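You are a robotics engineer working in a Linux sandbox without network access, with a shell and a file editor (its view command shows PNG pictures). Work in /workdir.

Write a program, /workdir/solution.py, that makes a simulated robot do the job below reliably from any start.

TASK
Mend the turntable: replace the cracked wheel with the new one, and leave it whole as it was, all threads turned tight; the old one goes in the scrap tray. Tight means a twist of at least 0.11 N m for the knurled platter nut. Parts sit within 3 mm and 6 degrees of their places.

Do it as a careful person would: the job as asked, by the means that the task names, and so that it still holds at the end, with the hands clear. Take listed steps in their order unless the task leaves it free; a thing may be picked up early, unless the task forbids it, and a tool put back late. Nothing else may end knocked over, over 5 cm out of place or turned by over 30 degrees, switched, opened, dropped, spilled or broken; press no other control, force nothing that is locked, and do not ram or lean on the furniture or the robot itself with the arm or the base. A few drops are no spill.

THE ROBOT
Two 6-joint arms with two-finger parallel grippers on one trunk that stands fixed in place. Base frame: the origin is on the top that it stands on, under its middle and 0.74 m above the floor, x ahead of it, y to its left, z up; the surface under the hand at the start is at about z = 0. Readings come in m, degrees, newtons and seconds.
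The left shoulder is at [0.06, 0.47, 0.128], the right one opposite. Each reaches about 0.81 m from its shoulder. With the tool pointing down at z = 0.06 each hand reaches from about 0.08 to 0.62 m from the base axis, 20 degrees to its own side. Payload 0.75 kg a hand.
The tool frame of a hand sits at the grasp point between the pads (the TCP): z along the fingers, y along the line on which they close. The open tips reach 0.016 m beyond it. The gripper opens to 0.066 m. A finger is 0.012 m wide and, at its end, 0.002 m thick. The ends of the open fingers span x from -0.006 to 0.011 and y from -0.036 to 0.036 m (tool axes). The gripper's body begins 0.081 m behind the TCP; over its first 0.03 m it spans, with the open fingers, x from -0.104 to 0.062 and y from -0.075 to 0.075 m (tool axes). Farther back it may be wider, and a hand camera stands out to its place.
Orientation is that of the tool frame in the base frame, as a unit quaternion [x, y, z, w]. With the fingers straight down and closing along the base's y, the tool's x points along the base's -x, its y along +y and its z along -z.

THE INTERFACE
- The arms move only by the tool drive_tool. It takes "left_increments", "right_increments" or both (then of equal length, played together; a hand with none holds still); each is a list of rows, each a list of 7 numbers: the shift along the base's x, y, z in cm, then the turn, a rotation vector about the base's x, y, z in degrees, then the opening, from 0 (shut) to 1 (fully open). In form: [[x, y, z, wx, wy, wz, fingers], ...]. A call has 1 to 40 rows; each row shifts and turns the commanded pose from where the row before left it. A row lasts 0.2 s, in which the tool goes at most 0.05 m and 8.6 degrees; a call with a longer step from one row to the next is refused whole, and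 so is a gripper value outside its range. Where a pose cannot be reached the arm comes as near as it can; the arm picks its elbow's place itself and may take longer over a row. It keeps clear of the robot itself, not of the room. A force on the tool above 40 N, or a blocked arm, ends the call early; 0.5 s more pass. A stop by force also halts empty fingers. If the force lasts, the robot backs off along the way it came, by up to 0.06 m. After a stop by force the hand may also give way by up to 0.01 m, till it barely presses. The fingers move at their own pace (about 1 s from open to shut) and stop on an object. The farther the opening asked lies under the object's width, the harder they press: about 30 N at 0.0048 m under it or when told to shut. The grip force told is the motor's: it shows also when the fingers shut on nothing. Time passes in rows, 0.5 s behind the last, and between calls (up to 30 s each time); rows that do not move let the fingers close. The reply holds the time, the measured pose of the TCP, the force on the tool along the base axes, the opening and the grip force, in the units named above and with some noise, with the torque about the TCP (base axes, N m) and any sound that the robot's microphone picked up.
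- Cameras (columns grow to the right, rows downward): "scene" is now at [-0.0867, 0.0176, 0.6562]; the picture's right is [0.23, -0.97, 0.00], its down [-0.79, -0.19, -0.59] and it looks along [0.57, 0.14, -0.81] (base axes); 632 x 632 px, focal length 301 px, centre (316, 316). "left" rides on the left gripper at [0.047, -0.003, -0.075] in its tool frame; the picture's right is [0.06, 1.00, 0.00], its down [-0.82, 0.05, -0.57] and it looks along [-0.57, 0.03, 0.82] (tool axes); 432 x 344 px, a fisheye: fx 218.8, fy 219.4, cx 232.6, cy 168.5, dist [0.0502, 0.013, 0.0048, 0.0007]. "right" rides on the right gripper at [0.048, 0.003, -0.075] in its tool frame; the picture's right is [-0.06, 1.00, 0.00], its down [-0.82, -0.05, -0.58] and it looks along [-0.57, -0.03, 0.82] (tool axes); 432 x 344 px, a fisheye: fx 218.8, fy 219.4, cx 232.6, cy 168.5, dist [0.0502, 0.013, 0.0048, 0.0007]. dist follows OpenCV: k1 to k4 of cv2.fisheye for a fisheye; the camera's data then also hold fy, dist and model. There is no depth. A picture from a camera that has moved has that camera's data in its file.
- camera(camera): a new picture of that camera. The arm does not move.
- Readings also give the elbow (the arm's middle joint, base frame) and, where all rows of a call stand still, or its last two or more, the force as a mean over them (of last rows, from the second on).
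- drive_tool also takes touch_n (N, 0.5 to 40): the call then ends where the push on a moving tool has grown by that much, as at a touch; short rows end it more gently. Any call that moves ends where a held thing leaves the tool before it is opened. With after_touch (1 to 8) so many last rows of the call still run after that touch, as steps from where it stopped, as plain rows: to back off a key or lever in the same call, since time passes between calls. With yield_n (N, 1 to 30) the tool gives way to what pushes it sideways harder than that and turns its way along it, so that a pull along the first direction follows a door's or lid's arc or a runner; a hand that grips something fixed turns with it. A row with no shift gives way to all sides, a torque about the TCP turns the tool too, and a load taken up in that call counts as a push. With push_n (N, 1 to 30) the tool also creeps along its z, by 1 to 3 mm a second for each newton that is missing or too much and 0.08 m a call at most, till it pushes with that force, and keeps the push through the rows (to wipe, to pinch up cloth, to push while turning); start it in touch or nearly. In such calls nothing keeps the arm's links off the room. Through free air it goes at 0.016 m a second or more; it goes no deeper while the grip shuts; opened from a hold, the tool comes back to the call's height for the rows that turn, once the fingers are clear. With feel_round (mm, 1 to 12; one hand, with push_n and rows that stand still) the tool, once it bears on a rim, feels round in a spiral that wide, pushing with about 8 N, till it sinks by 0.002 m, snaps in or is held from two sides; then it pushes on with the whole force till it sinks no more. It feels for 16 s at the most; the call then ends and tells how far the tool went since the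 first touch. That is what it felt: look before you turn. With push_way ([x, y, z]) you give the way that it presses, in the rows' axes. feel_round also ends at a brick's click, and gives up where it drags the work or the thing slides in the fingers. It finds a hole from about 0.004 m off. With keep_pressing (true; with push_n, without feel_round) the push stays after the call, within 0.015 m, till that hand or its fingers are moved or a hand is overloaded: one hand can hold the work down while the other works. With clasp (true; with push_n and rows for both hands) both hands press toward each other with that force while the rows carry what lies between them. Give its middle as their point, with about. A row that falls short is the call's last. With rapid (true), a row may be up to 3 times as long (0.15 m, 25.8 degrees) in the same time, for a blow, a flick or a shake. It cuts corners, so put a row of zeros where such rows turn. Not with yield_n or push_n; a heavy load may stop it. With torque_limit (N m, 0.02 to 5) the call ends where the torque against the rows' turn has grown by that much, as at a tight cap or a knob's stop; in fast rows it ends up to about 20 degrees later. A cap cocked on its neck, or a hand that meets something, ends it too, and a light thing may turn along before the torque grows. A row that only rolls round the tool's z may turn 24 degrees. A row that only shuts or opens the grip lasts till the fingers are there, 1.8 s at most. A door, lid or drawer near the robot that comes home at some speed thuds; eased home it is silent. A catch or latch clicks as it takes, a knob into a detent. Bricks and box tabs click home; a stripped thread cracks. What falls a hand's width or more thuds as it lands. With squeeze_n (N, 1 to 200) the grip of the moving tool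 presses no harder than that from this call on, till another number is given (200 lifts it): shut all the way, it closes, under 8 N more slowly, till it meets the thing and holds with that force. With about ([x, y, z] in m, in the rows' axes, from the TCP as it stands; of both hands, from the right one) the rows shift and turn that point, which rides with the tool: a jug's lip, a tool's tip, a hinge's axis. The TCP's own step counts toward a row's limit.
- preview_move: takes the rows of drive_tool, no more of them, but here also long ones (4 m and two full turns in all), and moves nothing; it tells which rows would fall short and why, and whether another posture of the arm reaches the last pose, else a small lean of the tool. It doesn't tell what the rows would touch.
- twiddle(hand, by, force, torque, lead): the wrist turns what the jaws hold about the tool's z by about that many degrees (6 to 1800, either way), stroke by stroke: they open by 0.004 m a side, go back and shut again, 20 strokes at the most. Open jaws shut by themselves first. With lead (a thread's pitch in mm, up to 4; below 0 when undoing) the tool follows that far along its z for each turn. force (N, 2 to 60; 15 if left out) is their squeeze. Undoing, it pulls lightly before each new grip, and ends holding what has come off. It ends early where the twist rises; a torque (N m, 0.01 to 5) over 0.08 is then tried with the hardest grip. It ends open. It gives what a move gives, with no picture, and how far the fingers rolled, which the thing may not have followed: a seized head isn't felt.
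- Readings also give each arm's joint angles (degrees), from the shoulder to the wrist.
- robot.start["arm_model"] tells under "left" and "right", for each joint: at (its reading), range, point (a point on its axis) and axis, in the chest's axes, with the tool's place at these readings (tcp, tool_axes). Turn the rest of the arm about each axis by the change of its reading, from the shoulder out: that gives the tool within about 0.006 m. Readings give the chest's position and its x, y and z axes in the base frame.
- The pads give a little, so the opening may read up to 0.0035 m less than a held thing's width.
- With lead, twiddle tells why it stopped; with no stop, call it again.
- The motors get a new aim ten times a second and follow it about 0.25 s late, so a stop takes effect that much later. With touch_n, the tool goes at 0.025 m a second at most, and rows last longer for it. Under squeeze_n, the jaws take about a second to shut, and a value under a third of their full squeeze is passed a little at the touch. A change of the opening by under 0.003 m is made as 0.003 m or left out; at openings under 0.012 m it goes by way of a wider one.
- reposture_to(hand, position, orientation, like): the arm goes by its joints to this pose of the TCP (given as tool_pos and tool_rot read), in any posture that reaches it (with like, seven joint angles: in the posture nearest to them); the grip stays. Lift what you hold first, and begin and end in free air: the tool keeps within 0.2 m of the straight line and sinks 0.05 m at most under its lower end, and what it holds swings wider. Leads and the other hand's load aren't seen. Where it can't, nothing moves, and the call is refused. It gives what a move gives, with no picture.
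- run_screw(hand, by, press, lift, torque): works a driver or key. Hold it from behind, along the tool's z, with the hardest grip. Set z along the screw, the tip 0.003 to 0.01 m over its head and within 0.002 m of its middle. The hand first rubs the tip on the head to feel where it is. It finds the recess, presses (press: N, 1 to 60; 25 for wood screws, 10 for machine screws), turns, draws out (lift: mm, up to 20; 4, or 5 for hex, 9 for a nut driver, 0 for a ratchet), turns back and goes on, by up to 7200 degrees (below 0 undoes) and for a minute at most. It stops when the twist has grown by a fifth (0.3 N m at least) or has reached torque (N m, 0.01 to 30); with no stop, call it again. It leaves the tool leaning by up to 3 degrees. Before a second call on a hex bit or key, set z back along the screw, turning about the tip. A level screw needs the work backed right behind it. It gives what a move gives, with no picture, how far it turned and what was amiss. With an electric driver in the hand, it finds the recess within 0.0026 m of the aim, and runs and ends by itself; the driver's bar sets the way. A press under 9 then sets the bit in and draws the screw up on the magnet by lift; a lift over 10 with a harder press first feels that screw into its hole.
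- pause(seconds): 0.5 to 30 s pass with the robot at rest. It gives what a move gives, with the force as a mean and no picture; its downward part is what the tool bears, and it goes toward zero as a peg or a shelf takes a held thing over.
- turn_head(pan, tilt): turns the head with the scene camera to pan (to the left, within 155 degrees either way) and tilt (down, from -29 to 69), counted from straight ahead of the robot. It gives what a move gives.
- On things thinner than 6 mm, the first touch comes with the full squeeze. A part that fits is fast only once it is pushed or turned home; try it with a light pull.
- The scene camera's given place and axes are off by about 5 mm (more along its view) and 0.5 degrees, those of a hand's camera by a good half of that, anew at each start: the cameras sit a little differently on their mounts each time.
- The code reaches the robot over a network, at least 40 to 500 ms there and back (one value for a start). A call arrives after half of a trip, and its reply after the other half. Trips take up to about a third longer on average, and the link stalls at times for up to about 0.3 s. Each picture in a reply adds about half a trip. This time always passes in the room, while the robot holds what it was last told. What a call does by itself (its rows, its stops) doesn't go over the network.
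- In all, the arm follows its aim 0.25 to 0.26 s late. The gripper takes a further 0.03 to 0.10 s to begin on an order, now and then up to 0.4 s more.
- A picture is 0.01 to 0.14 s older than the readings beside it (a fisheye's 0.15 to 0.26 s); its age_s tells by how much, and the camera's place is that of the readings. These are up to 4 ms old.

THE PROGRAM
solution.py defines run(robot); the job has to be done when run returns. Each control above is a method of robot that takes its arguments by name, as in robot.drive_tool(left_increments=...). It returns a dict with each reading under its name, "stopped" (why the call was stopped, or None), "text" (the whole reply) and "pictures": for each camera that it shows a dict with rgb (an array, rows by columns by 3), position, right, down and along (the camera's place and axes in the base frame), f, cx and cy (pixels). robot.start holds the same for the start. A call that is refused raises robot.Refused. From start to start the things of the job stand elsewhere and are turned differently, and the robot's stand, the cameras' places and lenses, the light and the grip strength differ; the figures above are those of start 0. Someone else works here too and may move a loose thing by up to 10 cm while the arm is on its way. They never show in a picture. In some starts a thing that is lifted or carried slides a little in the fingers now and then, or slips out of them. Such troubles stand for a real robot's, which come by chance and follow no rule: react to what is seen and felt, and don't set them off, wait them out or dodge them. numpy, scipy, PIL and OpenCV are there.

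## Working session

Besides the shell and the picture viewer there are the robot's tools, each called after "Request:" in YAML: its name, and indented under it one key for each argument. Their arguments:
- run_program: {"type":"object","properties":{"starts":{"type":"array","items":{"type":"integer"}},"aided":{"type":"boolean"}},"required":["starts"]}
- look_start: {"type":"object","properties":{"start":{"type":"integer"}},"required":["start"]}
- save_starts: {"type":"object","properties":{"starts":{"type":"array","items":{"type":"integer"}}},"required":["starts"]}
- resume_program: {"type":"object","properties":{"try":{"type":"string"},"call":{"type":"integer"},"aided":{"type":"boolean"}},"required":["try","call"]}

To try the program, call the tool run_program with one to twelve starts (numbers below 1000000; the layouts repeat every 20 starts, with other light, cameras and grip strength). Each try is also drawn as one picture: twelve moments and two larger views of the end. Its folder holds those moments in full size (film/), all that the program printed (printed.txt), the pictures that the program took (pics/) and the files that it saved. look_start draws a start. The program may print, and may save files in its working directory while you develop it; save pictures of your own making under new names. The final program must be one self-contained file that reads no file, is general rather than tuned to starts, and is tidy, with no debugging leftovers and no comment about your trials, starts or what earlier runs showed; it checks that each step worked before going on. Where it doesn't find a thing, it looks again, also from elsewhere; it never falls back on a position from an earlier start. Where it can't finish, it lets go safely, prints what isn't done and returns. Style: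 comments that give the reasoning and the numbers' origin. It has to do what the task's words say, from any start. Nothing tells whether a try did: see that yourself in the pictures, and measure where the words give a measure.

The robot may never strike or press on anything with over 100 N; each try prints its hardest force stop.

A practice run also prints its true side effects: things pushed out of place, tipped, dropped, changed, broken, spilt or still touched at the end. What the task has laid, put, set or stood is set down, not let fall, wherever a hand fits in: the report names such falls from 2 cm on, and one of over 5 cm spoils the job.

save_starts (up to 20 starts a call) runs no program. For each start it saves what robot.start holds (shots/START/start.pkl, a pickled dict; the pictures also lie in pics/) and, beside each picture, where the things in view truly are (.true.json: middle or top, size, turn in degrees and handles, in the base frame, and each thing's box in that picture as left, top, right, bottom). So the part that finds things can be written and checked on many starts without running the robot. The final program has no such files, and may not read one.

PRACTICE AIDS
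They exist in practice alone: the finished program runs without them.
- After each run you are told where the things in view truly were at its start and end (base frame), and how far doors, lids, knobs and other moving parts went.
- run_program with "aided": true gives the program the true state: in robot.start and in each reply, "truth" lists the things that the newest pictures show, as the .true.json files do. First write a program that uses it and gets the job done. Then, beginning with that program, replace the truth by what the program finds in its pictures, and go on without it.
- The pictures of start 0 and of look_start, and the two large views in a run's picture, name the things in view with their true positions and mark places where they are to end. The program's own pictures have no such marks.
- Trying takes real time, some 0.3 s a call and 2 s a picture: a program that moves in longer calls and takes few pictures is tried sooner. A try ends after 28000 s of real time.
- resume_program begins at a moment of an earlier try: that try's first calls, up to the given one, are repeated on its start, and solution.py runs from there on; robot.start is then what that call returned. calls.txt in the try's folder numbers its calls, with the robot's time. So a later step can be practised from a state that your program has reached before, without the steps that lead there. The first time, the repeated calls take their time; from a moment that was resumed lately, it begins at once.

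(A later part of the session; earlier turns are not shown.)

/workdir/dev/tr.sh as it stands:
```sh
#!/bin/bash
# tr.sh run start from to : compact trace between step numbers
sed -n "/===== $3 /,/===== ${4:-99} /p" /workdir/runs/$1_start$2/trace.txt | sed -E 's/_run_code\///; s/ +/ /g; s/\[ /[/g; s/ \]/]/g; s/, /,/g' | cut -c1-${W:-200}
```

```bash
cd /workdir && for s in 0 3 5 8 16 17 18; do echo "--- $s"; W=600 dev/tr.sh 014 $s 5 8 | grep -E "feel n|TROUB|HEARD|press True|proud|=====" | sed -E "s/'stopped in row.*//; s/; the commanded pose is now the measured one//; s/stopped in row 2 .left hand.//; s/the left tool went since the first touch//" | cut -c1-260; done
```

```text
--- 0
===== 5 fit_wheel call 217
 press True at [195.48 -10.29 17.9] goal [195.3 -8.87 16.79]
 press True at [173.84 191.53 78.91] goal [173.86 191.35 76.48]
 proud -0.5
 proud -0.5
===== 6 fit_cap call 279
 press True at [174.29 191.39 90.37] goal [174.13 191.53 89.24]
 304 583.3 L _run_module_as_main/fit_cap/feel n=2 p=[178. 194.7 88.7] F=[6.1,-4.4,9.3] Tz=0.0 w=12.7 q6=-66.4 {'push_n': 26,'feel_round': 3.0} [': [-0.0006,0.0002,0.0]']
TROUBLE the cap does not snap on ['fit_cap']
 press True at [174.17 191.66 87.08] goal [173.5 190.86 85.9]
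 322 631.8 L _run_module_as_main/fit_cap/feel n=2 p=[178.2 195.6 88.7] F=[-2.6,0.9,10.4] Tz=0.03 w=12.7 q6=-68.4 {'push_n': 26,'feel_round': 3.0} [': [-0.0001,0.0012,-0.0001]']
TROUBLE the cap does not snap on ['fit_cap']
 press True at [174.49 191.71 87.17] goal [173.23 190.77 85.27]
 HEARD 'snap'
 343 675.5 L _run_module_as_main/fit_cap/feel n=2 p=[178.2 195.8 86.4] F=[-1.0,0.0,5.9] Tz=-0.04 w=12.7 q6=-69.2 {'push_n': 26,'feel_round': 3.0} : it sank and bears again,or is held from two sides [': [-0.0002,0.001,-0.0025]','heard: snap',
===== 7 fit_platter call 346
TROUBLE stopped in row 9 (left hand): the held thing left the tool ['fit_platter','fit_loosely','slide_on','travel','arrive','drive']
 press True at [236.51 200.78 106.02] goal [236.28 200.24 103.51]
 proud -0.0
 proud -0.0
===== 8 place_nut call 440
--- 3
===== 5 fit_wheel call 239
 press True at [216.11 1.87 18.21] goal [216.29 1.22 14.22]
 press True at [333.66 148.11 77.87] goal [333.93 148.32 72.54]
 proud -0.7
 proud -0.7
===== 6 fit_cap call 298
 press True at [333.03 148.24 86.67] goal [333.02 148.03 82.55]
 HEARD 'snap'
 327 584.3 L _run_module_as_main/fit_cap/feel n=2 p=[330.3 139.5 87.] F=[-0.9,1.1,4.1] Tz=0.04 w=12.9 q6=-122.8 {'push_n': 26,'feel_round': 3.0} : it sank and bears again,or is held from two sides [': [-0.0003,0.0002,-0.0009]','heard: snap',
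===== 7 fit_platter call 330
 press True at [386.62 115.98 107.73] goal [388.79 114.23 105.13]
 proud 0.1
 proud 0.1
===== 8 place_nut call 393
--- 5
===== 5 fit_wheel call 202
 press True at [136.7 -73.5 19.32] goal [136.75 -74.39 16.22]
 press True at [198.53 178.79 76.62] goal [198.31 178.52 74.42]
 proud -0.3
 proud -0.3
===== 6 fit_cap call 258
 press True at [199.85 178.89 87.14] goal [199.45 178.4 83.04]
 HEARD 'snap'
 287 464.4 L _run_module_as_main/fit_cap/feel n=2 p=[202.2 177.4 85.2] F=[-0.7,2.6,-4.1] Tz=0.01 w=13.0 q6=-111.5 {'push_n': 26,'feel_round': 3.0} : it sank and bears again,or is held from two sides [': [-0.0001,0.0005,-0.001]','heard: snap',
===== 7 fit_platter call 290
 press True at [251.63 145.98 106.01] goal [251.82 145.32 101.32]
 proud -0.1
 proud -0.1
===== 8 place_nut call 352
--- 8
===== 5 fit_wheel call 270
 press True at [270.78 -4.14 73.4] goal [270.45 -4.12 68.99]
TROUBLE the turntable is not where it was ['fit_wheel','fetch','take','reach_round','see','see_part','see_case']
 press True at [285.18 130.01 77.5] goal [285.26 129.67 74.12]
 proud -0.4
 proud -0.4
===== 6 fit_cap call 345
 press True at [288.11 127.44 89.27] goal [286.8 128.3 82.46]
 376 631.2 L _run_module_as_main/fit_cap/feel n=2 p=[286.2 124.1 89.9] F=[6.4,-12.4,10.3] Tz=0.05 w=12.7 q6=-160.1 {'push_n': 26,'feel_round': 3.0} [': [-0.0005,0.0012,0.0]']
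TROUBLE the cap does not snap on ['fit_cap']
 press True at [285.81 130.67 89.37] goal [284.98 131.34 84.34]
 399 685.4 L _run_module_as_main/fit_cap/feel n=2 p=[285.2 125.8 90.] F=[-5.9,9.5,11.6] Tz=0.01 w=12.7 q6=-160.4 {'push_n': 26,'feel_round': 3.0} [': [0.0003,-0.0002,-0.0002]']
TROUBLE the cap does not snap on ['fit_cap']
 press True at [286.04 130.27 89.11] goal [284.97 131.34 84.33]
 HEARD 'snap'
 423 742.4 L _run_module_as_main/fit_cap/feel n=2 p=[286.1 126. 86.2] F=[-0.7,0.7,4.0] Tz=-0.06 w=12.6 q6=-164.9 {'push_n': 26,'feel_round': 3.0} : it sank and bears again,or is held from two sides [': [0.0012,0.0,-0.0039]','heard: snap',
===== 7 fit_platter call 426
 press True at [285.76 67.01 139.66] goal [285.88 67.45 138.19]
 proud 33.8
 471 825.7 L fit_platter/fit_loosely/feel n=2 p=[286.3 62.9 115.5] F=[-0.6,1.4,1.3] Tz=0.0 w=36.8 q6=1.1 {'push_n': 8,'feel_round': 3.0} : it sank and bears again,or is held from two sides [': [0.0025,0.0022,-0.0245]',
 proud 9.2
TROUBLE the platter does not go down its pin ['fit_platter','fit_loosely']
TROUBLE the turntable is not where it was ['fit_platter','see_case']
TROUBLE the turntable is not where it was ['fit_platter','see_case']
--- 16
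===== 5 fit_wheel call 171
 press True at [233.39 -8.45 78.96] goal [233.59 -8.53 76.17]
 press True at [139.65 89.34 77.11] goal [139.56 89.55 75.03]
 proud -0.5
 proud -0.5
===== 6 fit_cap call 228
 press True at [140.19 89.28 90.03] goal [139.77 89.26 88.15]
 HEARD 'snap'
 259 453.5 L _run_module_as_main/fit_cap/feel n=2 p=[134.6 74.8 85.6] F=[0.0,4.6,-4.1] Tz=0.01 w=13.0 q6=-102.8 {'push_n': 26,'feel_round': 3.0} : it sank and bears again,or is held from two sides [': [-0.0001,0.0008,-0.0042]','heard: snap',
===== 7 fit_platter call 262
 press True at [184.99 46.19 129.39] goal [185.12 45.86 124.69]
 proud 23.3
 309 531.8 L fit_platter/fit_loosely/feel n=2 p=[181.5 31.9 106.1] F=[-1.1,4.2,-0.9] Tz=0.01 w=36.1 q6=1.9 {'push_n': 8,'feel_round': 3.0} : it sank and bears again,or is held from two sides [': [-0.0005,0.0012,-0.0235]',
 proud -0.1
===== 8 place_nut call 312
--- 17
===== 5 fit_wheel call 213
 press True at [230.39 1.4 18.57] goal [230.67 1.82 12.81]
 press True at [205.92 315. 93.07] goal [205.36 315.68 91.26]
 proud 13.3
 265 452.6 L fit_wheel/fit_loosely/feel n=2 p=[199.3 314.5 77.9] F=[0.8,-1.0,1.1] Tz=0.02 w=38.8 q6=-114.0 {'push_n': 8,'feel_round': 3.0} : it sank and bears again,or is held from two sides [': [-0.0008,0.0014,-0.0142]',
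 proud -1.1
===== 6 fit_cap call 268
 press True at [207.41 315.47 92.16] goal [206.54 316.03 89.88]
 HEARD 'snap'
 302 506.9 L _run_module_as_main/fit_cap/feel n=2 p=[201.2 314.7 84.8] F=[1.5,0.2,-2.3] Tz=0.09 w=12.6 q6=-112.8 {'push_n': 26,'feel_round': 3.0} : it sank and bears again,or is held from two sides [': [-0.0005,0.0011,-0.0064]','heard: snap',
===== 7 fit_platter call 305
 press True at [264.67 291.91 105.87] goal [264.3 291.65 103.28]
 proud 0.2
 proud 0.2
===== 8 place_nut call 363
--- 18
===== 5 fit_wheel call 174
 press True at [175.29 152.83 90.78] goal [174.91 153.72 88.69]
 proud 12.9
 204 340.8 L fit_wheel/fit_loosely/feel n=2 p=[178.2 143.3 77.9] F=[-0.7,1.2,3.0] Tz=0.0 w=38.6 q6=-82.3 {'push_n': 8,'feel_round': 3.0} : it sank and bears again,or is held from two sides [': [0.0,0.0001,-0.0133]',
 proud -0.2
===== 6 fit_cap call 207
 press True at [175.43 153.02 87.34] goal [174.8 153.26 84.86]
 HEARD 'snap'
 235 389.2 L _run_module_as_main/fit_cap/feel n=2 p=[178.5 144. 84.5] F=[-0.4,0.6,3.9] Tz=-0.02 w=13.1 q6=-82.5 {'push_n': 26,'feel_round': 3.0} : it sank and bears again,or is held from two sides [': [-0.0001,0.0006,-0.0031]','heard: snap',
===== 7 fit_platter call 238
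 press True at [236.5 139.25 129.35] goal [236.01 139.14 123.56]
 proud 23.8
 288 461.9 L fit_platter/fit_loosely/feel n=2 p=[239.9 130. 105.4] F=[-1.8,2.6,0.5] Tz=-0.03 w=37.3 q6=0.7 {'push_n': 8,'feel_round': 3.0} : it sank and bears again,or is held from two sides [': [0.0003,0.0006,-0.0238]',
 proud 0.1
===== 8 place_nut call 291
```

```bash
cd /workdir && grep -B14 -A3 -m1 "missed the nut" runs/014_start8/trace.txt | cut -c1-220; echo; grep -B14 -m1 "not where it was" runs/014_start8/trace.txt | cut -c1-220; echo; grep -B22 -m1 "not where it was" runs/014_start6/trace.txt | cut -c1-220; echo;  grep -B8 -A3 -m1 "left the tool" runs/014_start0/trace.txt | cut -c1-420
```

```text
  27   36.7 L unscrew/reach_round/creep n=2 p=[287.   63.6 126.2] F=[-2.3, 4.1, -0.3] Tz=0.09 w=40.0 q6=1.1   
        creep miss [ 0.38 -0.88  3.08]
  28 cam left reach_round/see_part/see_case
        fit 109 0.44 moved [0.19 1.02 0.64] [ 0.42  0.09 -0.38]
        fit 108 0.43 moved [0.2  1.02 0.64] [ 0.42  0.09 -0.38]
        case [266.15  51.42] -142.9 tool in case [-26.34  -1.53 125.82] tilt [-0.67  0.49] offs [ 0.   -0.01  0.04  2.22  2.11 -0.32] shift [9.4  1.73 0.21]
        part nut [287.27  67.26 105.6 ] in tool [-1.47  0.04 20.23] dz 0.2
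  29   38.0 L unscrew/reach_round/creep n=2 p=[289.   60.7 125. ] F=[-0.5, 1.1, 1.6] Tz=0.03 w=40.0 q6=1.1   
  30   39.0 L unscrew/reach_round/creep n=2 p=[289.2  60.4 125. ] F=[-0.6, 1.8, 1.2] Tz=-0.05 w=40.0 q6=1.1   
  31   40.0 L unscrew/reach_round/creep n=2 p=[287.9  62.8 122. ] F=[1.3, -2.2, 1.8] Tz=0.0 w=40.0 q6=1.1   
        creep miss [ 0.1  -0.5   3.05]
  32   41.2 L remove_nut/unscrew/relax n=3 p=[287.1  63.  121.3] F=[4.0, -6.8, 2.0] Tz=0.0 w=40.0 q6=1.1   
  33   43.3 L remove_nut/unscrew/roll_to n=7 p=[287.8  64.3 121.2] F=[-0.6, 0.1, -0.4] Tz=0.01 w=40.0 q6=-161.7   
  34   48.9 L unscrew/grip/open n=1 p=[283.9  61.8 121.7] F=[-1.4, -0.8, -1.1] Tz=0.05 w=28.9 q6=-161.7 {'squeeze_n': 200}  
TROUBLE the fingers missed the nut ['remove_nut', 'unscrew', 'grip']
  35   50.2 L _run_module_as_main/recover/relax n=3 p=[284.   61.7 121.7] F=[2.0, -3.3, -0.9] Tz=0.02 w=28.7 q6=-161.4   
  36   51.2 L _run_module_as_main/recover/open n=1 p=[283.9  61.6 121.7] F=[2.5, -3.7, 0.2] Tz=0.05 w=44.7 q6=-161.3   
  37   52.4 R _run_module_as_main/recover/relax n=3 p=[ 309.2 -472.4  229.1] F=[-1.1, -0.6, 0.6] Tz=-0.01 w=66.0 q6=-0.1   

 304  511.1 L reach_round/travel/arrive n=7 p=[272.3  -9.6 101.4] F=[0.5, -2.4, 3.6] Tz=0.01 w=55.8 q6=-47.8   
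 305  512.3 L travel/arrive/creep n=3 p=[267.8 -10.7  95.3] F=[0.2, -0.2, 2.5] Tz=0.01 w=55.8 q6=-47.7   
        creep miss [ 0.7  -0.34 -0.26]
 306 cam left reach_round/see_part/see_case
        fit 56 0.53 moved [-0.07 -0.06  0.02] [ 0.    0.01 -0.2 ]
        fit 56 0.53 moved [-0.07 -0.06  0.02] [ 0.    0.01 -0.2 ]
        case [266.17  51.42] -142.9 tool in case [31.35 47.57 94.3 ] tilt [-0.12  0.15] offs [ 0.    0.11  0.04  2.5   2.64 -0.79] shift [13.51 -0.28  0.7 ]
        fit 118 1.0 moved [-0.09  0.17  0.34] [ 0.6  -0.41 -0.  ]
        part new wheel [271.42  -4.29  58.  ] in tool [ 1.7   0.79 36.49] dz 0.9
 307  514.0 L take/reach_round/creep n=4 p=[268.1 -11.5  80.6] F=[0.9, -0.8, 2.8] Tz=0.01 w=55.8 q6=-47.6   
        creep miss [0.35 0.08 0.21]
 308 cam left reach_round/see_part/see_case
        fit 43 0.61 moved [ 0.05  0.04 -0.02] [-0.    0.   -0.03]
        fit 43 0.61 moved [ 0.05  0.04 -0.02] [-0.    0.   -0.03]
TROUBLE the turntable is not where it was ['fit_wheel', 'fetch', 'take', 'reach_round', 'see', 'see_part', 'see_case']

 216  360.9 R fetch/set_down/press n=2 p=[239.7  42.5  78.8] F=[0.5, 0.3, 1.9] Tz=-0.01 w=38.5 q6=3.7   
 217  361.9 R fetch/set_down/press n=2 p=[239.6  42.6  78.1] F=[1.6, 3.5, 1.6] Tz=-0.03 w=38.5 q6=3.7   
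 218  362.9 R fetch/set_down/press n=2 p=[239.7  42.8  77.6] F=[0.4, 2.8, 2.3] Tz=-0.04 w=38.5 q6=3.7   
 219  364.0 R fetch/set_down/press n=2 p=[239.7  43.   77.2] F=[1.6, 3.3, 5.9] Tz=-0.04 w=38.5 q6=3.8   
 220  365.0 R fetch/set_down/press n=2 p=[239.7  43.1  77.1] F=[0.8, 2.2, 9.3] Tz=-0.08 w=38.5 q6=3.9   
        press True at [245.17  46.44  76.11] goal [245.39  46.44  72.1 ]
 221  366.3 R set_down/let_go/relax n=3 p=[239.5  42.2  79.1] F=[-3.1, -7.8, -1.7] Tz=0.02 w=38.5 q6=3.8   
 222  367.3 R set_down/let_go/open n=1 p=[239.   42.4  79.2] F=[-1.4, -3.9, -1.2] Tz=0.02 w=56.2 q6=3.8   
 223  369.2 R let_go/rise/go n=6 p=[239.5  39.9  95.3] F=[1.4, 1.0, -3.6] Tz=0.04 w=56.2 q6=3.7   
 224  375.2 R take/withdraw/go n=27 p=[ 306.4 -470.7  234.9] F=[-4.4, 0.9, -3.8] Tz=0.02 w=56.2 q6=2.6   
 225  376.1 L take/reach_round/open n=1 p=[293.8 471.2 234. ] F=[-1.6, -0.9, -2.0] Tz=-0.03 w=55.9 q6=4.2   
 226  382.1 L reach_round/travel/arrive n=27 p=[251.9  35.9 107.8] F=[1.6, -1.9, 3.8] Tz=0.01 w=55.9 q6=-17.7   
 227  383.2 L travel/arrive/creep n=2 p=[251.7  37.1 106.3] F=[1.2, -2.4, 2.9] Tz=0.04 w=55.9 q6=-17.7   
 228  384.2 L travel/arrive/creep n=2 p=[251.1  36.6 106.7] F=[0.1, 1.1, 1.5] Tz=0.0 w=55.9 q6=-17.8   
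        creep miss [-0.36 -0.38  2.12]
 229 cam left reach_round/see_part/see_case
        TRUTH new wheel (0.241, 0.038, 0.062) 48.0 0
        fit 41 0.35 moved [-3.96 -0.66  0.06] [-0.24 -0.03 -0.01]
        fit 52 0.46 moved [-4.74 -5.35 -5.83] [-1.4   4.93 -1.49]
        case [298.65  71.3 ] -93.6 tool in case [ 31.33 -48.6  100.7 ] tilt [-2.94  0.18] offs [-0.    0.05 -0.11  5.49  0.31 -0.52] shift [14.9  12.39 -4.87]
        fit 46 0.39 moved [0.46 1.33 0.94] [-0.56  0.11  0.  ]
        part new wheel
TROUBLE the new wheel is not where it was ['fit_wheel', 'fetch', 'take', 'reach_round', 'see']

 362  709.4 L take/reach_round/creep n=2 p=[369.2 514.7  45.9] F=[2.3, 0.1, 2.8] Tz=0.01 w=53.9 q6=-1.2   
        creep miss [-0.1   0.26 -0.72]
 363  710.6 L take/grip/open n=1 p=[369.4 514.7  45.4] F=[1.9, 0.2, 3.8] Tz=-0.01 w=36.2 q6=-1.2 {'squeeze_n': 200}  
 364  712.2 L take/rise/go n=4 p=[367.2 514.5  54.7] F=[0.8, 0.0, -7.9] Tz=0.02 w=36.2 q6=-0.6   
 365 cam left _run_module_as_main/fit_platter/fetch
        TRUTH platter (0.364, 0.514, 0.031) 23.0 0
        fit 82 0.85 moved [ 0.28 -0.08 -0.13] [0.21 0.64 0.  ]
        held True platter [ 2.26  0.16 45.16] tilt [0.53 0.27] off seat [-122.43  312.04  -52.63]
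 366  715.8 L slide_on/travel/arrive n=40 p=[368.4 514.2 161.8] F=[0.4, 0.3, 0.5] Tz=-0.03 w=0.0 q6=-0.4  stopped in row 9 (left hand): the held thing left the tool; the commanded pose is now the measured one ['stopped in row 9 (left hand): the held thing left the tool; the commanded pose is now the measured one']
TROUBLE stopped in row 9 (left hand): the held thing left the tool; the commanded pose is now the measured one ['fit_platter', 'fit_loosely', 'slide_on', 'travel', 'arrive', 'drive']
 367  717.2 L _run_module_as_main/recover/relax n=3 p=[367.9 514.1 161.9] F=[-1.4, -0.5, -4.6] Tz=-0.01 w=0.0 q6=-0.4   
 368  719.0 L _run_module_as_main/recover/open n=1 p=[367.9 514.1 161.9] F=[0.8, -0.7, -0.1] Tz=-0.02 w=16.1 q6=-0.4   
```

```bash
cd /workdir && ls -la . src dev && wc -l src/*.py
```

```text
.:
total 116
drwxr-xr-x  9 agent agent  4096 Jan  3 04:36 .
drwxr-xr-x 22 root  root   4096 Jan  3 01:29 ..
drwxr-xr-x  2 agent agent  4096 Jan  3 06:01 dev
drwxr-xr-x  2 agent agent  4096 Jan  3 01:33 pics
drwxr-xr-x 42 agent agent  4096 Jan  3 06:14 runs
drwxr-xr-x 22 agent agent  4096 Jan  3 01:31 shots
-rw-r--r--  1 agent agent 75945 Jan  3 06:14 solution.py
drwxr-xr-x  2 agent agent  4096 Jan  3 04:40 src
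drwxr-xr-x  2 agent agent  4096 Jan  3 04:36 src_v1
drwxr-xr-x  3 agent agent  4096 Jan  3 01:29 start0

dev:
total 176
drwxr-xr-x 2 agent agent  4096 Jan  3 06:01 .
drwxr-xr-x 9 agent agent  4096 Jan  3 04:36 ..
-rw-r--r-- 1 agent agent  5779 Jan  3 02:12 ba.py
-rw-r--r-- 1 agent agent 66256 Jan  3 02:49 ba2.pkl
-rw-r--r-- 1 agent agent  4098 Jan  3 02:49 ba2.py
-rw-r--r-- 1 agent agent  3803 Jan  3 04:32 ba3.py
-rw-r--r-- 1 agent agent  2338 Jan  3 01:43 base.py
-rw-r--r-- 1 agent agent  2332 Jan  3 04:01 brace.py
-rw-r--r-- 1 agent agent  1206 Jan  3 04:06 brace2.py
-rw-r--r-- 1 agent agent   748 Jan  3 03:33 build.py
-rw-r--r-- 1 agent agent  2615 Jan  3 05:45 fake.py
-rw-r--r-- 1 agent agent  4015 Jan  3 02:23 fing.pkl
-rw-r--r-- 1 agent agent  4430 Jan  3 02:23 fing.py
-rw-r--r-- 1 agent agent   580 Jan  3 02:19 kin.py
-rw-r--r-- 1 agent agent  1077 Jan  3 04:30 lay.py
-rw-r--r-- 1 agent agent   877 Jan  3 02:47 load.py
-rw-r--r-- 1 agent agent  1333 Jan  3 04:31 looks.py
-rw-r--r-- 1 agent agent  1138 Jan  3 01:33 mont.py
-rw-r--r-- 1 agent agent  1392 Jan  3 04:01 t1.py
-rwxr-xr-x 1 agent agent   239 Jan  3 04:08 tr.sh
-rw-r--r-- 1 agent agent  2162 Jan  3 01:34 vis.py
-rw-r--r-- 1 agent agent  1972 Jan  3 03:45 x_aim.py
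-rw-r--r-- 1 agent agent   586 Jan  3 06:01 x_feel.py
-rw-r--r-- 1 agent agent   694 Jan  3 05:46 x_nut.py
-rw-r--r-- 1 agent agent  1043 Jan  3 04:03 x_self.py

src:
total 96
drwxr-xr-x 2 agent agent  4096 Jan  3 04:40 .
drwxr-xr-x 9 agent agent  4096 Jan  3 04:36 ..
-rw-r--r-- 1 agent agent  2142 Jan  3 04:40 a_head.py
-rw-r--r-- 1 agent agent  9445 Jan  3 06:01 b_vision.py
-rw-r--r-- 1 agent agent  9447 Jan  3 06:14 c_things.py
-rw-r--r-- 1 agent agent 18103 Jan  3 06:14 d_arm.py
-rw-r--r-- 1 agent agent  7330 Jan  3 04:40 e_bench.py
-rw-r--r-- 1 agent agent 21450 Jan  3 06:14 f_job.py
-rw-r--r-- 1 agent agent  7317 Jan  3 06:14 z_debug.py
   82 src/a_head.py
  223 src/b_vision.py
  203 src/c_things.py
  368 src/d_arm.py
  124 src/e_bench.py
  456 src/f_job.py
  114 src/z_debug.py
 1570 total
```

```bash
cd /workdir && cat src/a_head.py src/b_vision.py
```

```text
"""Mend the turntable: change its cracked drive wheel for the new one.

The service sheet stacks the parts as wheel, yellow cap, platter, knurled nut. The left hand takes
them off and puts them back. The right hand holds the case down while the cap is pulled, and passes
the wheels to and from the places that the left cannot reach.

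The arms' readings are off by millimetres and degrees, so each grasp and fit is aimed by the hand's
own camera: outlines of known size are fitted to the edges in the picture.

Lengths are in metres, angles in degrees, and a pose is a 4 x 4 matrix.
"""
from collections import namedtuple
from copy import deepcopy
from dataclasses import dataclass

import cv2
import numpy as np
from scipy import ndimage
from scipy.optimize import nnls
from scipy.spatial.transform import Rotation

MM = 0.001
UP = np.array([0.0, 0.0, 1.0])


class Trouble(Exception):
    """A step did not work out."""


# ---------------------------------------------------------------------------------------- geometry

def norm(v):
    return np.linalg.norm(v, axis=-1)


def unit(v):
    return v / (norm(v)[..., None] + 1e-12)


def wrap(angle):
    return (angle + 180) % 360 - 180


def heading(v):
    return np.degrees(np.arctan2(v[1], v[0]))


def toward(angle):
    return np.array([np.cos(np.radians(angle)), np.sin(np.radians(angle)), 0.0])


def at_height(point, z):
    return np.array([point[0], point[1], z])


def turn(vector):
    return Rotation.from_rotvec(vector, degrees=True).as_matrix()


def turn_vector(matrix):
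    return Rotation.from_matrix(matrix).as_rotvec(degrees=True)


def pose(position=(0, 0, 0), axes=np.eye(3)):
    matrix = np.eye(4)
    matrix[:3, :3], matrix[:3, 3] = axes, position
    return matrix


def inverse(matrix):
    return np.linalg.inv(matrix)


def place(matrix, points):
    """Points of a frame, in the frame that its pose is given in."""
    return np.asarray(points) @ matrix[:3, :3].T + matrix[:3, 3]


def pointing(yaw, pitch=0.0):
    """Tool axes with the fingers down, then swung out by pitch toward the heading yaw."""
    return turn(yaw * UP) @ turn([0, 180 - pitch, 0])


# ------------------------------------------------------------------------------ pictures and edges

# Each camera's gains are set so that the bare table has this colour. The colour tests below hold
# for pictures balanced in that way.
TABLE_COLOUR = np.array([190.0, 167.0, 132.0])


def ratios(colour):
    """Green as the brightness, red over green, blue over green."""
    green = colour[..., 1] + 1.0
    return green, colour[..., 0] / green, colour[..., 2] / green


def is_red(colour):
    _, red, _ = ratios(colour)
    return (red > 1.4) & (colour[..., 0] > 45)


def is_pale(colour):
    green, red, blue = ratios(colour)
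    return (green > 80) & (red < 1.25) & (blue > 0.66)


def is_table(colour):
    green, red, blue = ratios(colour)
    return (green > 105) & (green < 215) & (abs(red - 1.135) < 0.065) & (abs(blue - 0.785) < 0.065)


def is_dark(colour):
    return colour.max(-1) < 70


def is_dim(colour):
    """The black tyre from afar, where it blurs with the brass and the table beside it."""
    return colour[..., 1] < 108


def is_mat(colour):
    green, red, blue = ratios(colour)
    return (green > 22) & (green < 105) & (red < 1.2) & (blue > 0.8)


def is_gold(colour):
    """Brass, or the cap's yellow."""
    green, red, blue = ratios(colour)
    return (green > 40) & (blue < 0.58) & (red > 0.95) & (red < 1.7)


def is_brown(colour):
    green, red, blue = ratios(colour)
    return (green > 25) & (green < 115) & (red > 1.22) & (red < 1.9) & (blue > 0.58)


def is_grey(colour):
    green, red, blue = ratios(colour)
    return (green > 65) & (red < 1.12) & (blue > 0.87)


def is_not(test):
    return lambda colour: ~test(colour)


# Tests for an edge take the colours just inside and just outside it. Those that compare the two
# hold in shadows too.

def between(inner, outer=None):
    outer = outer or is_not(inner)
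    return lambda inside, outside: inner(inside) & outer(outside)


def is_darker(inside, outside):
    return (inside.max(-1) < 0.7 * outside.max(-1)) & (inside[..., 1] < 110)


def is_bluer(inside, outside):
    """Steel against the cream deck: blue over green is about 0.95 against 0.83."""
    return (ratios(inside)[2] > ratios(outside)[2] + 0.05) & is_pale(outside) & (inside[..., 1] > 50)


class Picture:
    """A colour-balanced picture, with its lens and the pose of its camera."""

    def __init__(self, data, gains=1.0):
        self.rgb = (data["rgb"] * gains).astype(np.float32)
        self.focal = np.array([data["f"], data.get("fy", data["f"])])
        self.centre = np.array([data["cx"], data["cy"]])
        self.fisheye = data.get("dist")
        axes = np.array([data["right"], data["down"], data["along"]], float).T
        self.camera = pose(data["position"], Rotation.from_matrix(axes).as_matrix())
        self.clear = np.ones(self.rgb.shape[:2], np.float32)  # 0 where the view is covered

    def bulge(self, angle):
        return 1 + sum(k * angle ** (2 * i + 2) for i, k in enumerate(self.fisheye))

    def pixels(self, points, camera):
        """Where points show to a camera whose pose is given in the points' frame."""
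        seen = (points - camera[:3, 3]) @ camera[:3, :3]
        if self.fisheye is None:
            return seen[..., :2] / np.maximum(seen[..., 2:], MM) * self.focal + self.centre
        angle = np.minimum(np.arctan2(norm(seen[..., :2]), seen[..., 2]), 1.6)
        return unit(seen[..., :2]) * (angle * self.bulge(angle))[..., None] * self.focal + self.centre

    def cover(self, pixels):
        """Mark a polygon as hiding what lies behind it."""
        border = [np.round(pixels).astype(np.int32)]
        cv2.fillPoly(self.clear, border, 0)
        cv2.polylines(self.clear, border, True, 0, 3)

    def sample(self, pixels, image=None):
        image = self.rgb if image is None else image
        return cv2.remap(image, pixels.astype(np.float32), None, cv2.INTER_LINEAR)

    def from_above(self, points):
        """The colours at a grid of points of the base frame, and which of them are in view."""
        pixels = self.pixels(points, self.camera)
        return self.sample(pixels), self.sample(pixels, self.clear) > 0.99


def grid(low, high, z, step):
    x, y = np.meshgrid(np.arange(low[0], high[0], step), np.arange(low[1], high[1], step), indexing="ij")
    return np.stack([x, y, np.full_like(x, z)], -1)


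def colour_gains(picture):
    """Gains that balance a picture in which most of the work area's bright part is bare table."""
    colours, seen = picture.from_above(grid((0.1, -0.55), (0.55, 0.6), 0.0, 0.005))
    colours = colours[seen]
    bright = colours[:, 1] > 0.6 * np.percentile(colours[:, 1], 80)
    return TABLE_COLOUR / np.median(colours[bright], axis=0)


# Points on an edge, with the edge's direction, the way out of the thing, and the edge's test.
Outline = namedtuple("Outline", "points along outward test")


def line(start, end, outward, count, test):
    points = np.linspace(start, end, count)
    along = np.tile(unit(points[-1] - points[0]), (count, 1))
    return Outline(points, along, np.tile(outward, (count, 1)), test)


def rim(centre, radius, test, eye=None, foot=None):
    """A level circle; or, with eye and foot, the outline of a cylinder that reaches down to foot.

    A cylinder shows its top's edge on the far side and its foot's edge on the near side.
    """
    angles = np.linspace(0, 2 * np.pi, int(np.clip(radius / 0.3 / MM, 36, 120)), endpoint=False)
    outward = np.stack([np.cos(angles), np.sin(angles), 0 * angles], -1)
    points = np.asarray(centre) + radius * outward
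    if foot is not None:
        points[np.sum(outward * (eye - points), axis=1) > 0, 2] = foot
    return Outline(points, np.cross(UP, outward), outward, test)


def find_edges(picture, camera, outline, reach):
    """Search up to reach pixels across an outline for the sharpest change between its colours.

    Returns the points that were found, their pixels, the edge's normals there, and how many points
    were in view.
    """
    expected = picture.pixels(outline.points, camera)
    along = unit(picture.pixels(outline.points + 0.1 * MM * outline.along, camera) - expected)
    normal = along[:, ::-1] * [1, -1]
    outward = picture.pixels(outline.points + 0.1 * MM * outline.outward, camera) - expected
    normal *= np.sign(np.sum(normal * outward, axis=1))[:, None]

    # Half-pixel steps; the colours are judged 2 pixels to either side, clear of the edge's blur.
    side = 4
    steps = np.arange(-2 * reach - side, 2 * reach + side + 1) / 2
    across = expected[:, None] + steps[None, :, None] * normal[:, None]
    colours = np.mean([picture.sample(across + k * along[:, None]) for k in (-1, 0, 1)], axis=0)
    clear = picture.sample(across, picture.clear) > 0.99
    slope = norm(ndimage.gaussian_filter1d(colours, 1.4, axis=1, order=1))
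    before, here, after = (slope[:, side + k:len(steps) - side + k] for k in (-1, 0, 1))
    score = here * ((here >= before) & (here >= after) & clear[:, :-2 * side] & clear[:, 2 * side:]
                    & outline.test(colours[:, :-2 * side], colours[:, 2 * side:]))
    best = np.arange(len(expected)), score.argmax(axis=1)
    peak = 0.5 * (before - after)[best] / np.minimum((before - 2 * here + after)[best], -1e-6)
    pixels = expected + (steps[best[1] + side] + peak / 2)[:, None] * normal
    found = score[best] > 4  # grain stays under 2 grey levels a step
    return outline.points[found], pixels[found], normal[found], int(clear[:, len(steps) // 2].sum())


# The camera's pose in the thing's frame; how many points lie on edges; their share of those in view.
Fit = namedtuple("Fit", "camera points share")


def fit_outlines(views, camera, spread, reaches, pivot=(0, 0, 0)):
    """Shift and turn a thing until its outlines lie on the edges in one or more pictures.

    views: pairs of a picture and a function that gives the outlines for the eye's position.
    camera: the first guess of the camera's pose in the thing's frame.
    spread: how far off that guess may be, in shifts along and turns about the axes at the pivot.
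    reaches: the narrowing widths of the search, in pixels.
    """
    spread = np.asarray(spread, float)

    def moved(x):
        axes = turn(x[3:] * spread[3:])
        return pose(pivot - axes @ pivot + x[:3] * spread[:3], axes) @ camera

    def misses(x):
        guess = moved(x)
        return np.concatenate([np.sum((picture.pixels(points, guess) - pixels) * normals, axis=1)
                               for picture, points, pixels, normals in edges])

    x = np.zeros(6)
    for reach in reaches:
        edges, in_view, guess = [], 0, moved(x)
        for picture, outlines in views:
            *found, counts = zip(*(find_edges(picture, guess, o, reach) for o in outlines(guess[:3, 3])))
            edges.append((picture, *map(np.concatenate, found)))
            in_view += sum(counts)
        for scale in (reach / 2, reach / 4, reach / 6):
            miss = misses(x)
            slopes = np.stack([(misses(x + step) - miss) / 1e-3 for step in 1e-3 * np.eye(6)], -1)
            # Cauchy weights drop stray edges. Neighbours err alike, so each counts as if good to 0.6 px.
            weighted = slopes.T / (max(scale, 0.6) ** 2 * (1 + (miss / scale) ** 2))
            x = x - np.linalg.solve(weighted @ slopes + np.eye(6), weighted @ miss + x)
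    good = int(np.sum(abs(misses(x)) < 0.8))
    return Fit(moved(x), good, good / max(in_view, 1))
```

```bash
cd /workdir && cat src/c_things.py
```

```text
# -------------------------------------------------------------------------------------- the things

# The turntable's sizes are measured from close pictures of it. The case's frame has its origin on
# the table under the case's middle, and x toward the tone arm.
CASE_HALF = np.array([0.130, 0.100])
DECK_HALF = np.array([0.122, 0.0917])
DECK_Z = 0.058
TONE_ARM_X, TONE_ARM_Z = 0.089, 0.091  # where the tone arm's strip of the deck begins, and its top
SPINDLE_TIP_Z = 0.114
SPINDLE, PIN = np.array([-0.0264, 0.0001, 0.0]), np.array([-0.0637, -0.0471, 0.0])
MOTOR, MOTOR_RADIUS = np.array([-0.0720, -0.0258, DECK_Z]), 0.00885  # the black ring round its shaft
COLLAR, COLLAR_RADIUS = np.array([-0.0269, 0.0003, 0.0791]), 0.0089  # the step on which the platter rests
MAT_RADIUS, MAT_Z, HUB_RADIUS = 0.0815, 0.024, 0.019  # in the platter's frame
TRAY_HALF, TRAY_FLOOR_Z, TRAY_RIM_Z = np.array([0.060, 0.045]), 0.004, 0.022


@dataclass(eq=False)
class Part:
    """One of the round parts. Its frame has its origin under its middle."""

    name: str
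    radius: float
    height: float
    seat: np.ndarray  # its place in the case's frame
    depth: float  # how far it slides down its pin to get there
    width: float  # what the fingers span on it
    tips: float  # how far above its underside the fingertips take it
    bands: list  # rings of colour seen from above: inner radius, outer radius and test
    outlines: object  # gives its edges for a position of the eye


def on_axis(z):
    return np.array([0.0, 0.0, z])


def nut_outlines(eye):
    # Rounded edges pull each outline in a little from the part's full size.
    return [rim(on_axis(0.0138), 0.0113, between(is_gold), eye, 0.0)]


def cap_outlines(eye):
    return [rim(on_axis(0.0087), 0.00675, between(is_gold), eye, 0.0)]


def platter_outlines(eye):
    return [rim(on_axis(MAT_Z), MAT_RADIUS, between(is_mat, is_pale)),
            rim(on_axis(0.043), HUB_RADIUS, between(is_pale, is_mat), eye, MAT_Z - MM)]


def wheel_outlines(is_disc):
    def disc_edge(inside, outside):
        return is_disc(inside) & is_darker(outside, inside)

    return lambda eye: [rim(on_axis(0.0068), 0.020, is_darker, eye, 0.0002), rim(on_axis(0.0071), 0.0157, disc_edge)]


NUT = Part("nut", 0.012, 0.014, SPINDLE + on_axis(0.1056), 0.0085, 0.024, 0.003,
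           [(0, 0.009, is_gold), (0.017, 0.022, is_not(is_gold))], nut_outlines)
PLATTER = Part("platter", 0.086, 0.043, SPINDLE + on_axis(0.062), 0.052, 0.038, 0.029,
               [(0.035, 0.070, is_mat), (0, 0.018, is_not(is_dark)), (0.095, 0.11, is_not(is_mat))],
               platter_outlines)
CAP = Part("cap", 0.007, 0.010, PIN + on_axis(0.069), 0.006, 0.014, 0.0025,
           [(0, 0.005, is_gold), (0.011, 0.015, is_not(is_gold))], cap_outlines)
OLD_WHEEL = Part("cracked wheel", 0.020, 0.008, PIN + on_axis(0.061), 0.014, 0.040, 0.002,
                 [(0.008, 0.013, is_grey), (0.0165, 0.0195, is_dim), (0.025, 0.03, is_not(is_brown))],
                 wheel_outlines(is_not(is_gold)))
NEW_WHEEL = Part("new wheel", 0.020, 0.008, OLD_WHEEL.seat, 0.014, 0.040, 0.002,
                 [(0.004, 0.012, is_gold), (0.0165, 0.0195, is_dim), (0.025, 0.03, is_pale)],
                 wheel_outlines(is_gold))


def rectangle(half, z, test):
    """A level rectangle's sides, short of its rounded corners, with a point every 3 mm."""
    outlines = []
    for k, outward in enumerate(([1, 0, 0], [0, 1, 0], [-1, 0, 0], [0, -1, 0])):
        middle, reach = np.array(outward) * half[k % 2] + on_axis(z), half[1 - k % 2] - 0.012
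        along = reach * np.cross(UP, outward)
        outlines.append(line(middle - along, middle + along, outward, int(2 * reach / 0.003), test))
    return outlines


def deck_outlines(eye):
    return rectangle(DECK_HALF, DECK_Z, between(is_pale, is_red))


def case_outlines(top):
    """The deck's edge, the seated part on top if there is one, and what shows with the platter off."""
    def outlines(eye):
        found = deck_outlines(eye)
        if top is not None:
            found += [o._replace(points=o.points + top.seat) for o in top.outlines(eye - top.seat)]
        if top is not PLATTER:
            found += [rim(MOTOR, MOTOR_RADIUS, between(is_dark, is_pale)), rim(COLLAR, COLLAR_RADIUS, is_bluer)]
        return found

    return outlines


def tray_outlines(eye):
    return rectangle(TRAY_HALF, TRAY_RIM_Z, between(is_red))


# ------------------------------------------------------------------------------ finding the things

WORK_LOW, WORK_HIGH = np.array([-0.05, -0.60]), np.array([0.70, 0.75])  # a little beyond the arms' reach


def mean_under(kernel, values, seen):
    """The mean of the values in view under a kernel; it counts less if over half is out of view."""
    kernel = kernel.astype(np.float32) / kernel.sum()
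    total, share = (cv2.filter2D(v.astype(np.float32), -1, kernel, borderType=cv2.BORDER_CONSTANT)
                    for v in (values * seen, seen))
    return total / np.maximum(share, 0.5)


def find_case(picture, before=None):
    """The case's pose from a picture of the scene, or None.

    The red rim looks the same turned half round: the pose before tells which end is which, or else
    the platter does.
    """
    step = 0.003
    points = grid(WORK_LOW, WORK_HIGH, DECK_Z, step)
    colours, seen = picture.from_above(points)
    redness = np.clip(ratios(colours)[1] - 1.2, 0, 0.4) * (colours[..., 0] > 45)
    patch = grid((-55 * step,) * 2, (55.5 * step,) * 2, 0.0, step)
    best, case = 0.0, None
    for yaw in range(0, 180, 3):
        beyond = (abs(patch @ turn(yaw * UP))[..., :2] - DECK_HALF).max(-1)
        score = (mean_under((beyond > 0) & (beyond < 0.008), redness, seen)
                 - mean_under((beyond > -0.016) & (beyond < -0.004), redness, seen))
        if score.max() > best:
            best = score.max()
            case = pose(at_height(points.reshape(-1, 3)[score.argmax()], 0), turn(yaw * UP))
    if best < 0.1:  # a rim that is all in view scores about 0.3
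        return None
    ends = [case, case @ pose(axes=turn(180 * UP))]
    if before is None:
        mat = rim(PLATTER.seat + on_axis(MAT_Z), 0.065, None).points[None]
        case = max(ends, key=lambda end: is_mat(picture.from_above(place(end, mat))[0]).sum())
    else:
        case = max(ends, key=lambda end: end[:3, 0] @ before[:3, 0])
    fit = fit_outlines([(picture, deck_outlines)], inverse(case) @ picture.camera,
                       (0.01, 0.01, 1e-5, 0.01, 0.01, 3), (4, 2))
    return upright(picture.camera @ inverse(fit.camera)) if fit.points >= 60 else None


def upright(thing):
    return pose(at_height(thing[:3, 3], 0), turn(heading(thing[:3, 0]) * UP))


def beyond_box(points, thing, half):
    """How far points lie outside a thing's rectangular footprint; below 0 inside."""
    over = abs(place(inverse(thing), points)[..., :2]) - half
    return norm(np.maximum(over, 0)) + np.minimum(over.max(-1), 0)


def behind_case(points, eye, case):
    """Which of the points the case hides from an eye."""
    hidden = np.zeros(points.shape[:-1], bool)
    for z in (0.0, 0.03, 0.06, 0.09):
        on_way = points + (eye - points) * np.maximum(z - points[..., 2:], 0) / (eye[2] - points[..., 2:])
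        hidden |= beyond_box(on_way, case, CASE_HALF - (0.02 if z > DECK_Z + 0.01 else 0)) < 0.008
    return hidden


def find_tray(picture, case):
    """The tray's pose: a red patch of its size that is not part of the case. Or None."""
    step = 0.002
    points = grid(WORK_LOW, WORK_HIGH, TRAY_RIM_Z, step)
    colours, seen = picture.from_above(points)
    red = is_red(colours) & (ratios(colours)[1] > 1.8) & seen & ~behind_case(points, picture.camera[:3, 3], case)
    labels, count = ndimage.label(ndimage.binary_opening(red, iterations=2))
    for label in range(1, count + 1):
        patch = points[labels == label][:, :2].astype(np.float32)
        middle, sides, yaw = cv2.minAreaRect(patch)
        # The near wall shows below the rim and adds up to 2 cm.
        if len(patch) * step ** 2 > 0.005 and np.all(abs(np.sort(sides)[::-1] - 2 * TRAY_HALF - 0.005) < 0.022):
            return pose(at_height(middle, 0), turn((yaw + 90 * (sides[1] > sides[0])) * UP))
    return None


def candidates(picture, part, z, low, high, step):
    """Places at height z where a part seems to stand, each with its score from 0.45 to 1."""
    points = grid(low, high, z + min(part.height * 0.7, MAT_Z), step)
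    colours, seen = picture.from_above(points)
    size = int(np.ceil(max(outer for _, outer, _ in part.bands) / step))
    radii = norm(grid((-size,) * 2, (size + 1,) * 2, 0, 1)) * step
    score = np.min([mean_under((radii >= inner) & (radii <= outer), test(colours), seen)
                    for inner, outer, test in part.bands], axis=0)
    labels, count = ndimage.label(score > 0.45)
    patches = (labels == label for label in range(1, count + 1))
    return [(at_height(np.average(points[patch], 0, score[patch] - 0.45), z), score[patch].max())
            for patch in patches]


def fit_part(picture, part, guess, spread, reaches=(6, 4, 2, 2)):
    """A part's pose, fitted from a guess in the frame of the picture's camera pose. Or None."""
    fit = fit_outlines([(picture, part.outlines)], inverse(guess) @ picture.camera, spread, reaches,
                       on_axis(part.height / 2))
    return picture.camera @ inverse(fit.camera) if fit.share > 0.55 and fit.points >= 14 else None
```

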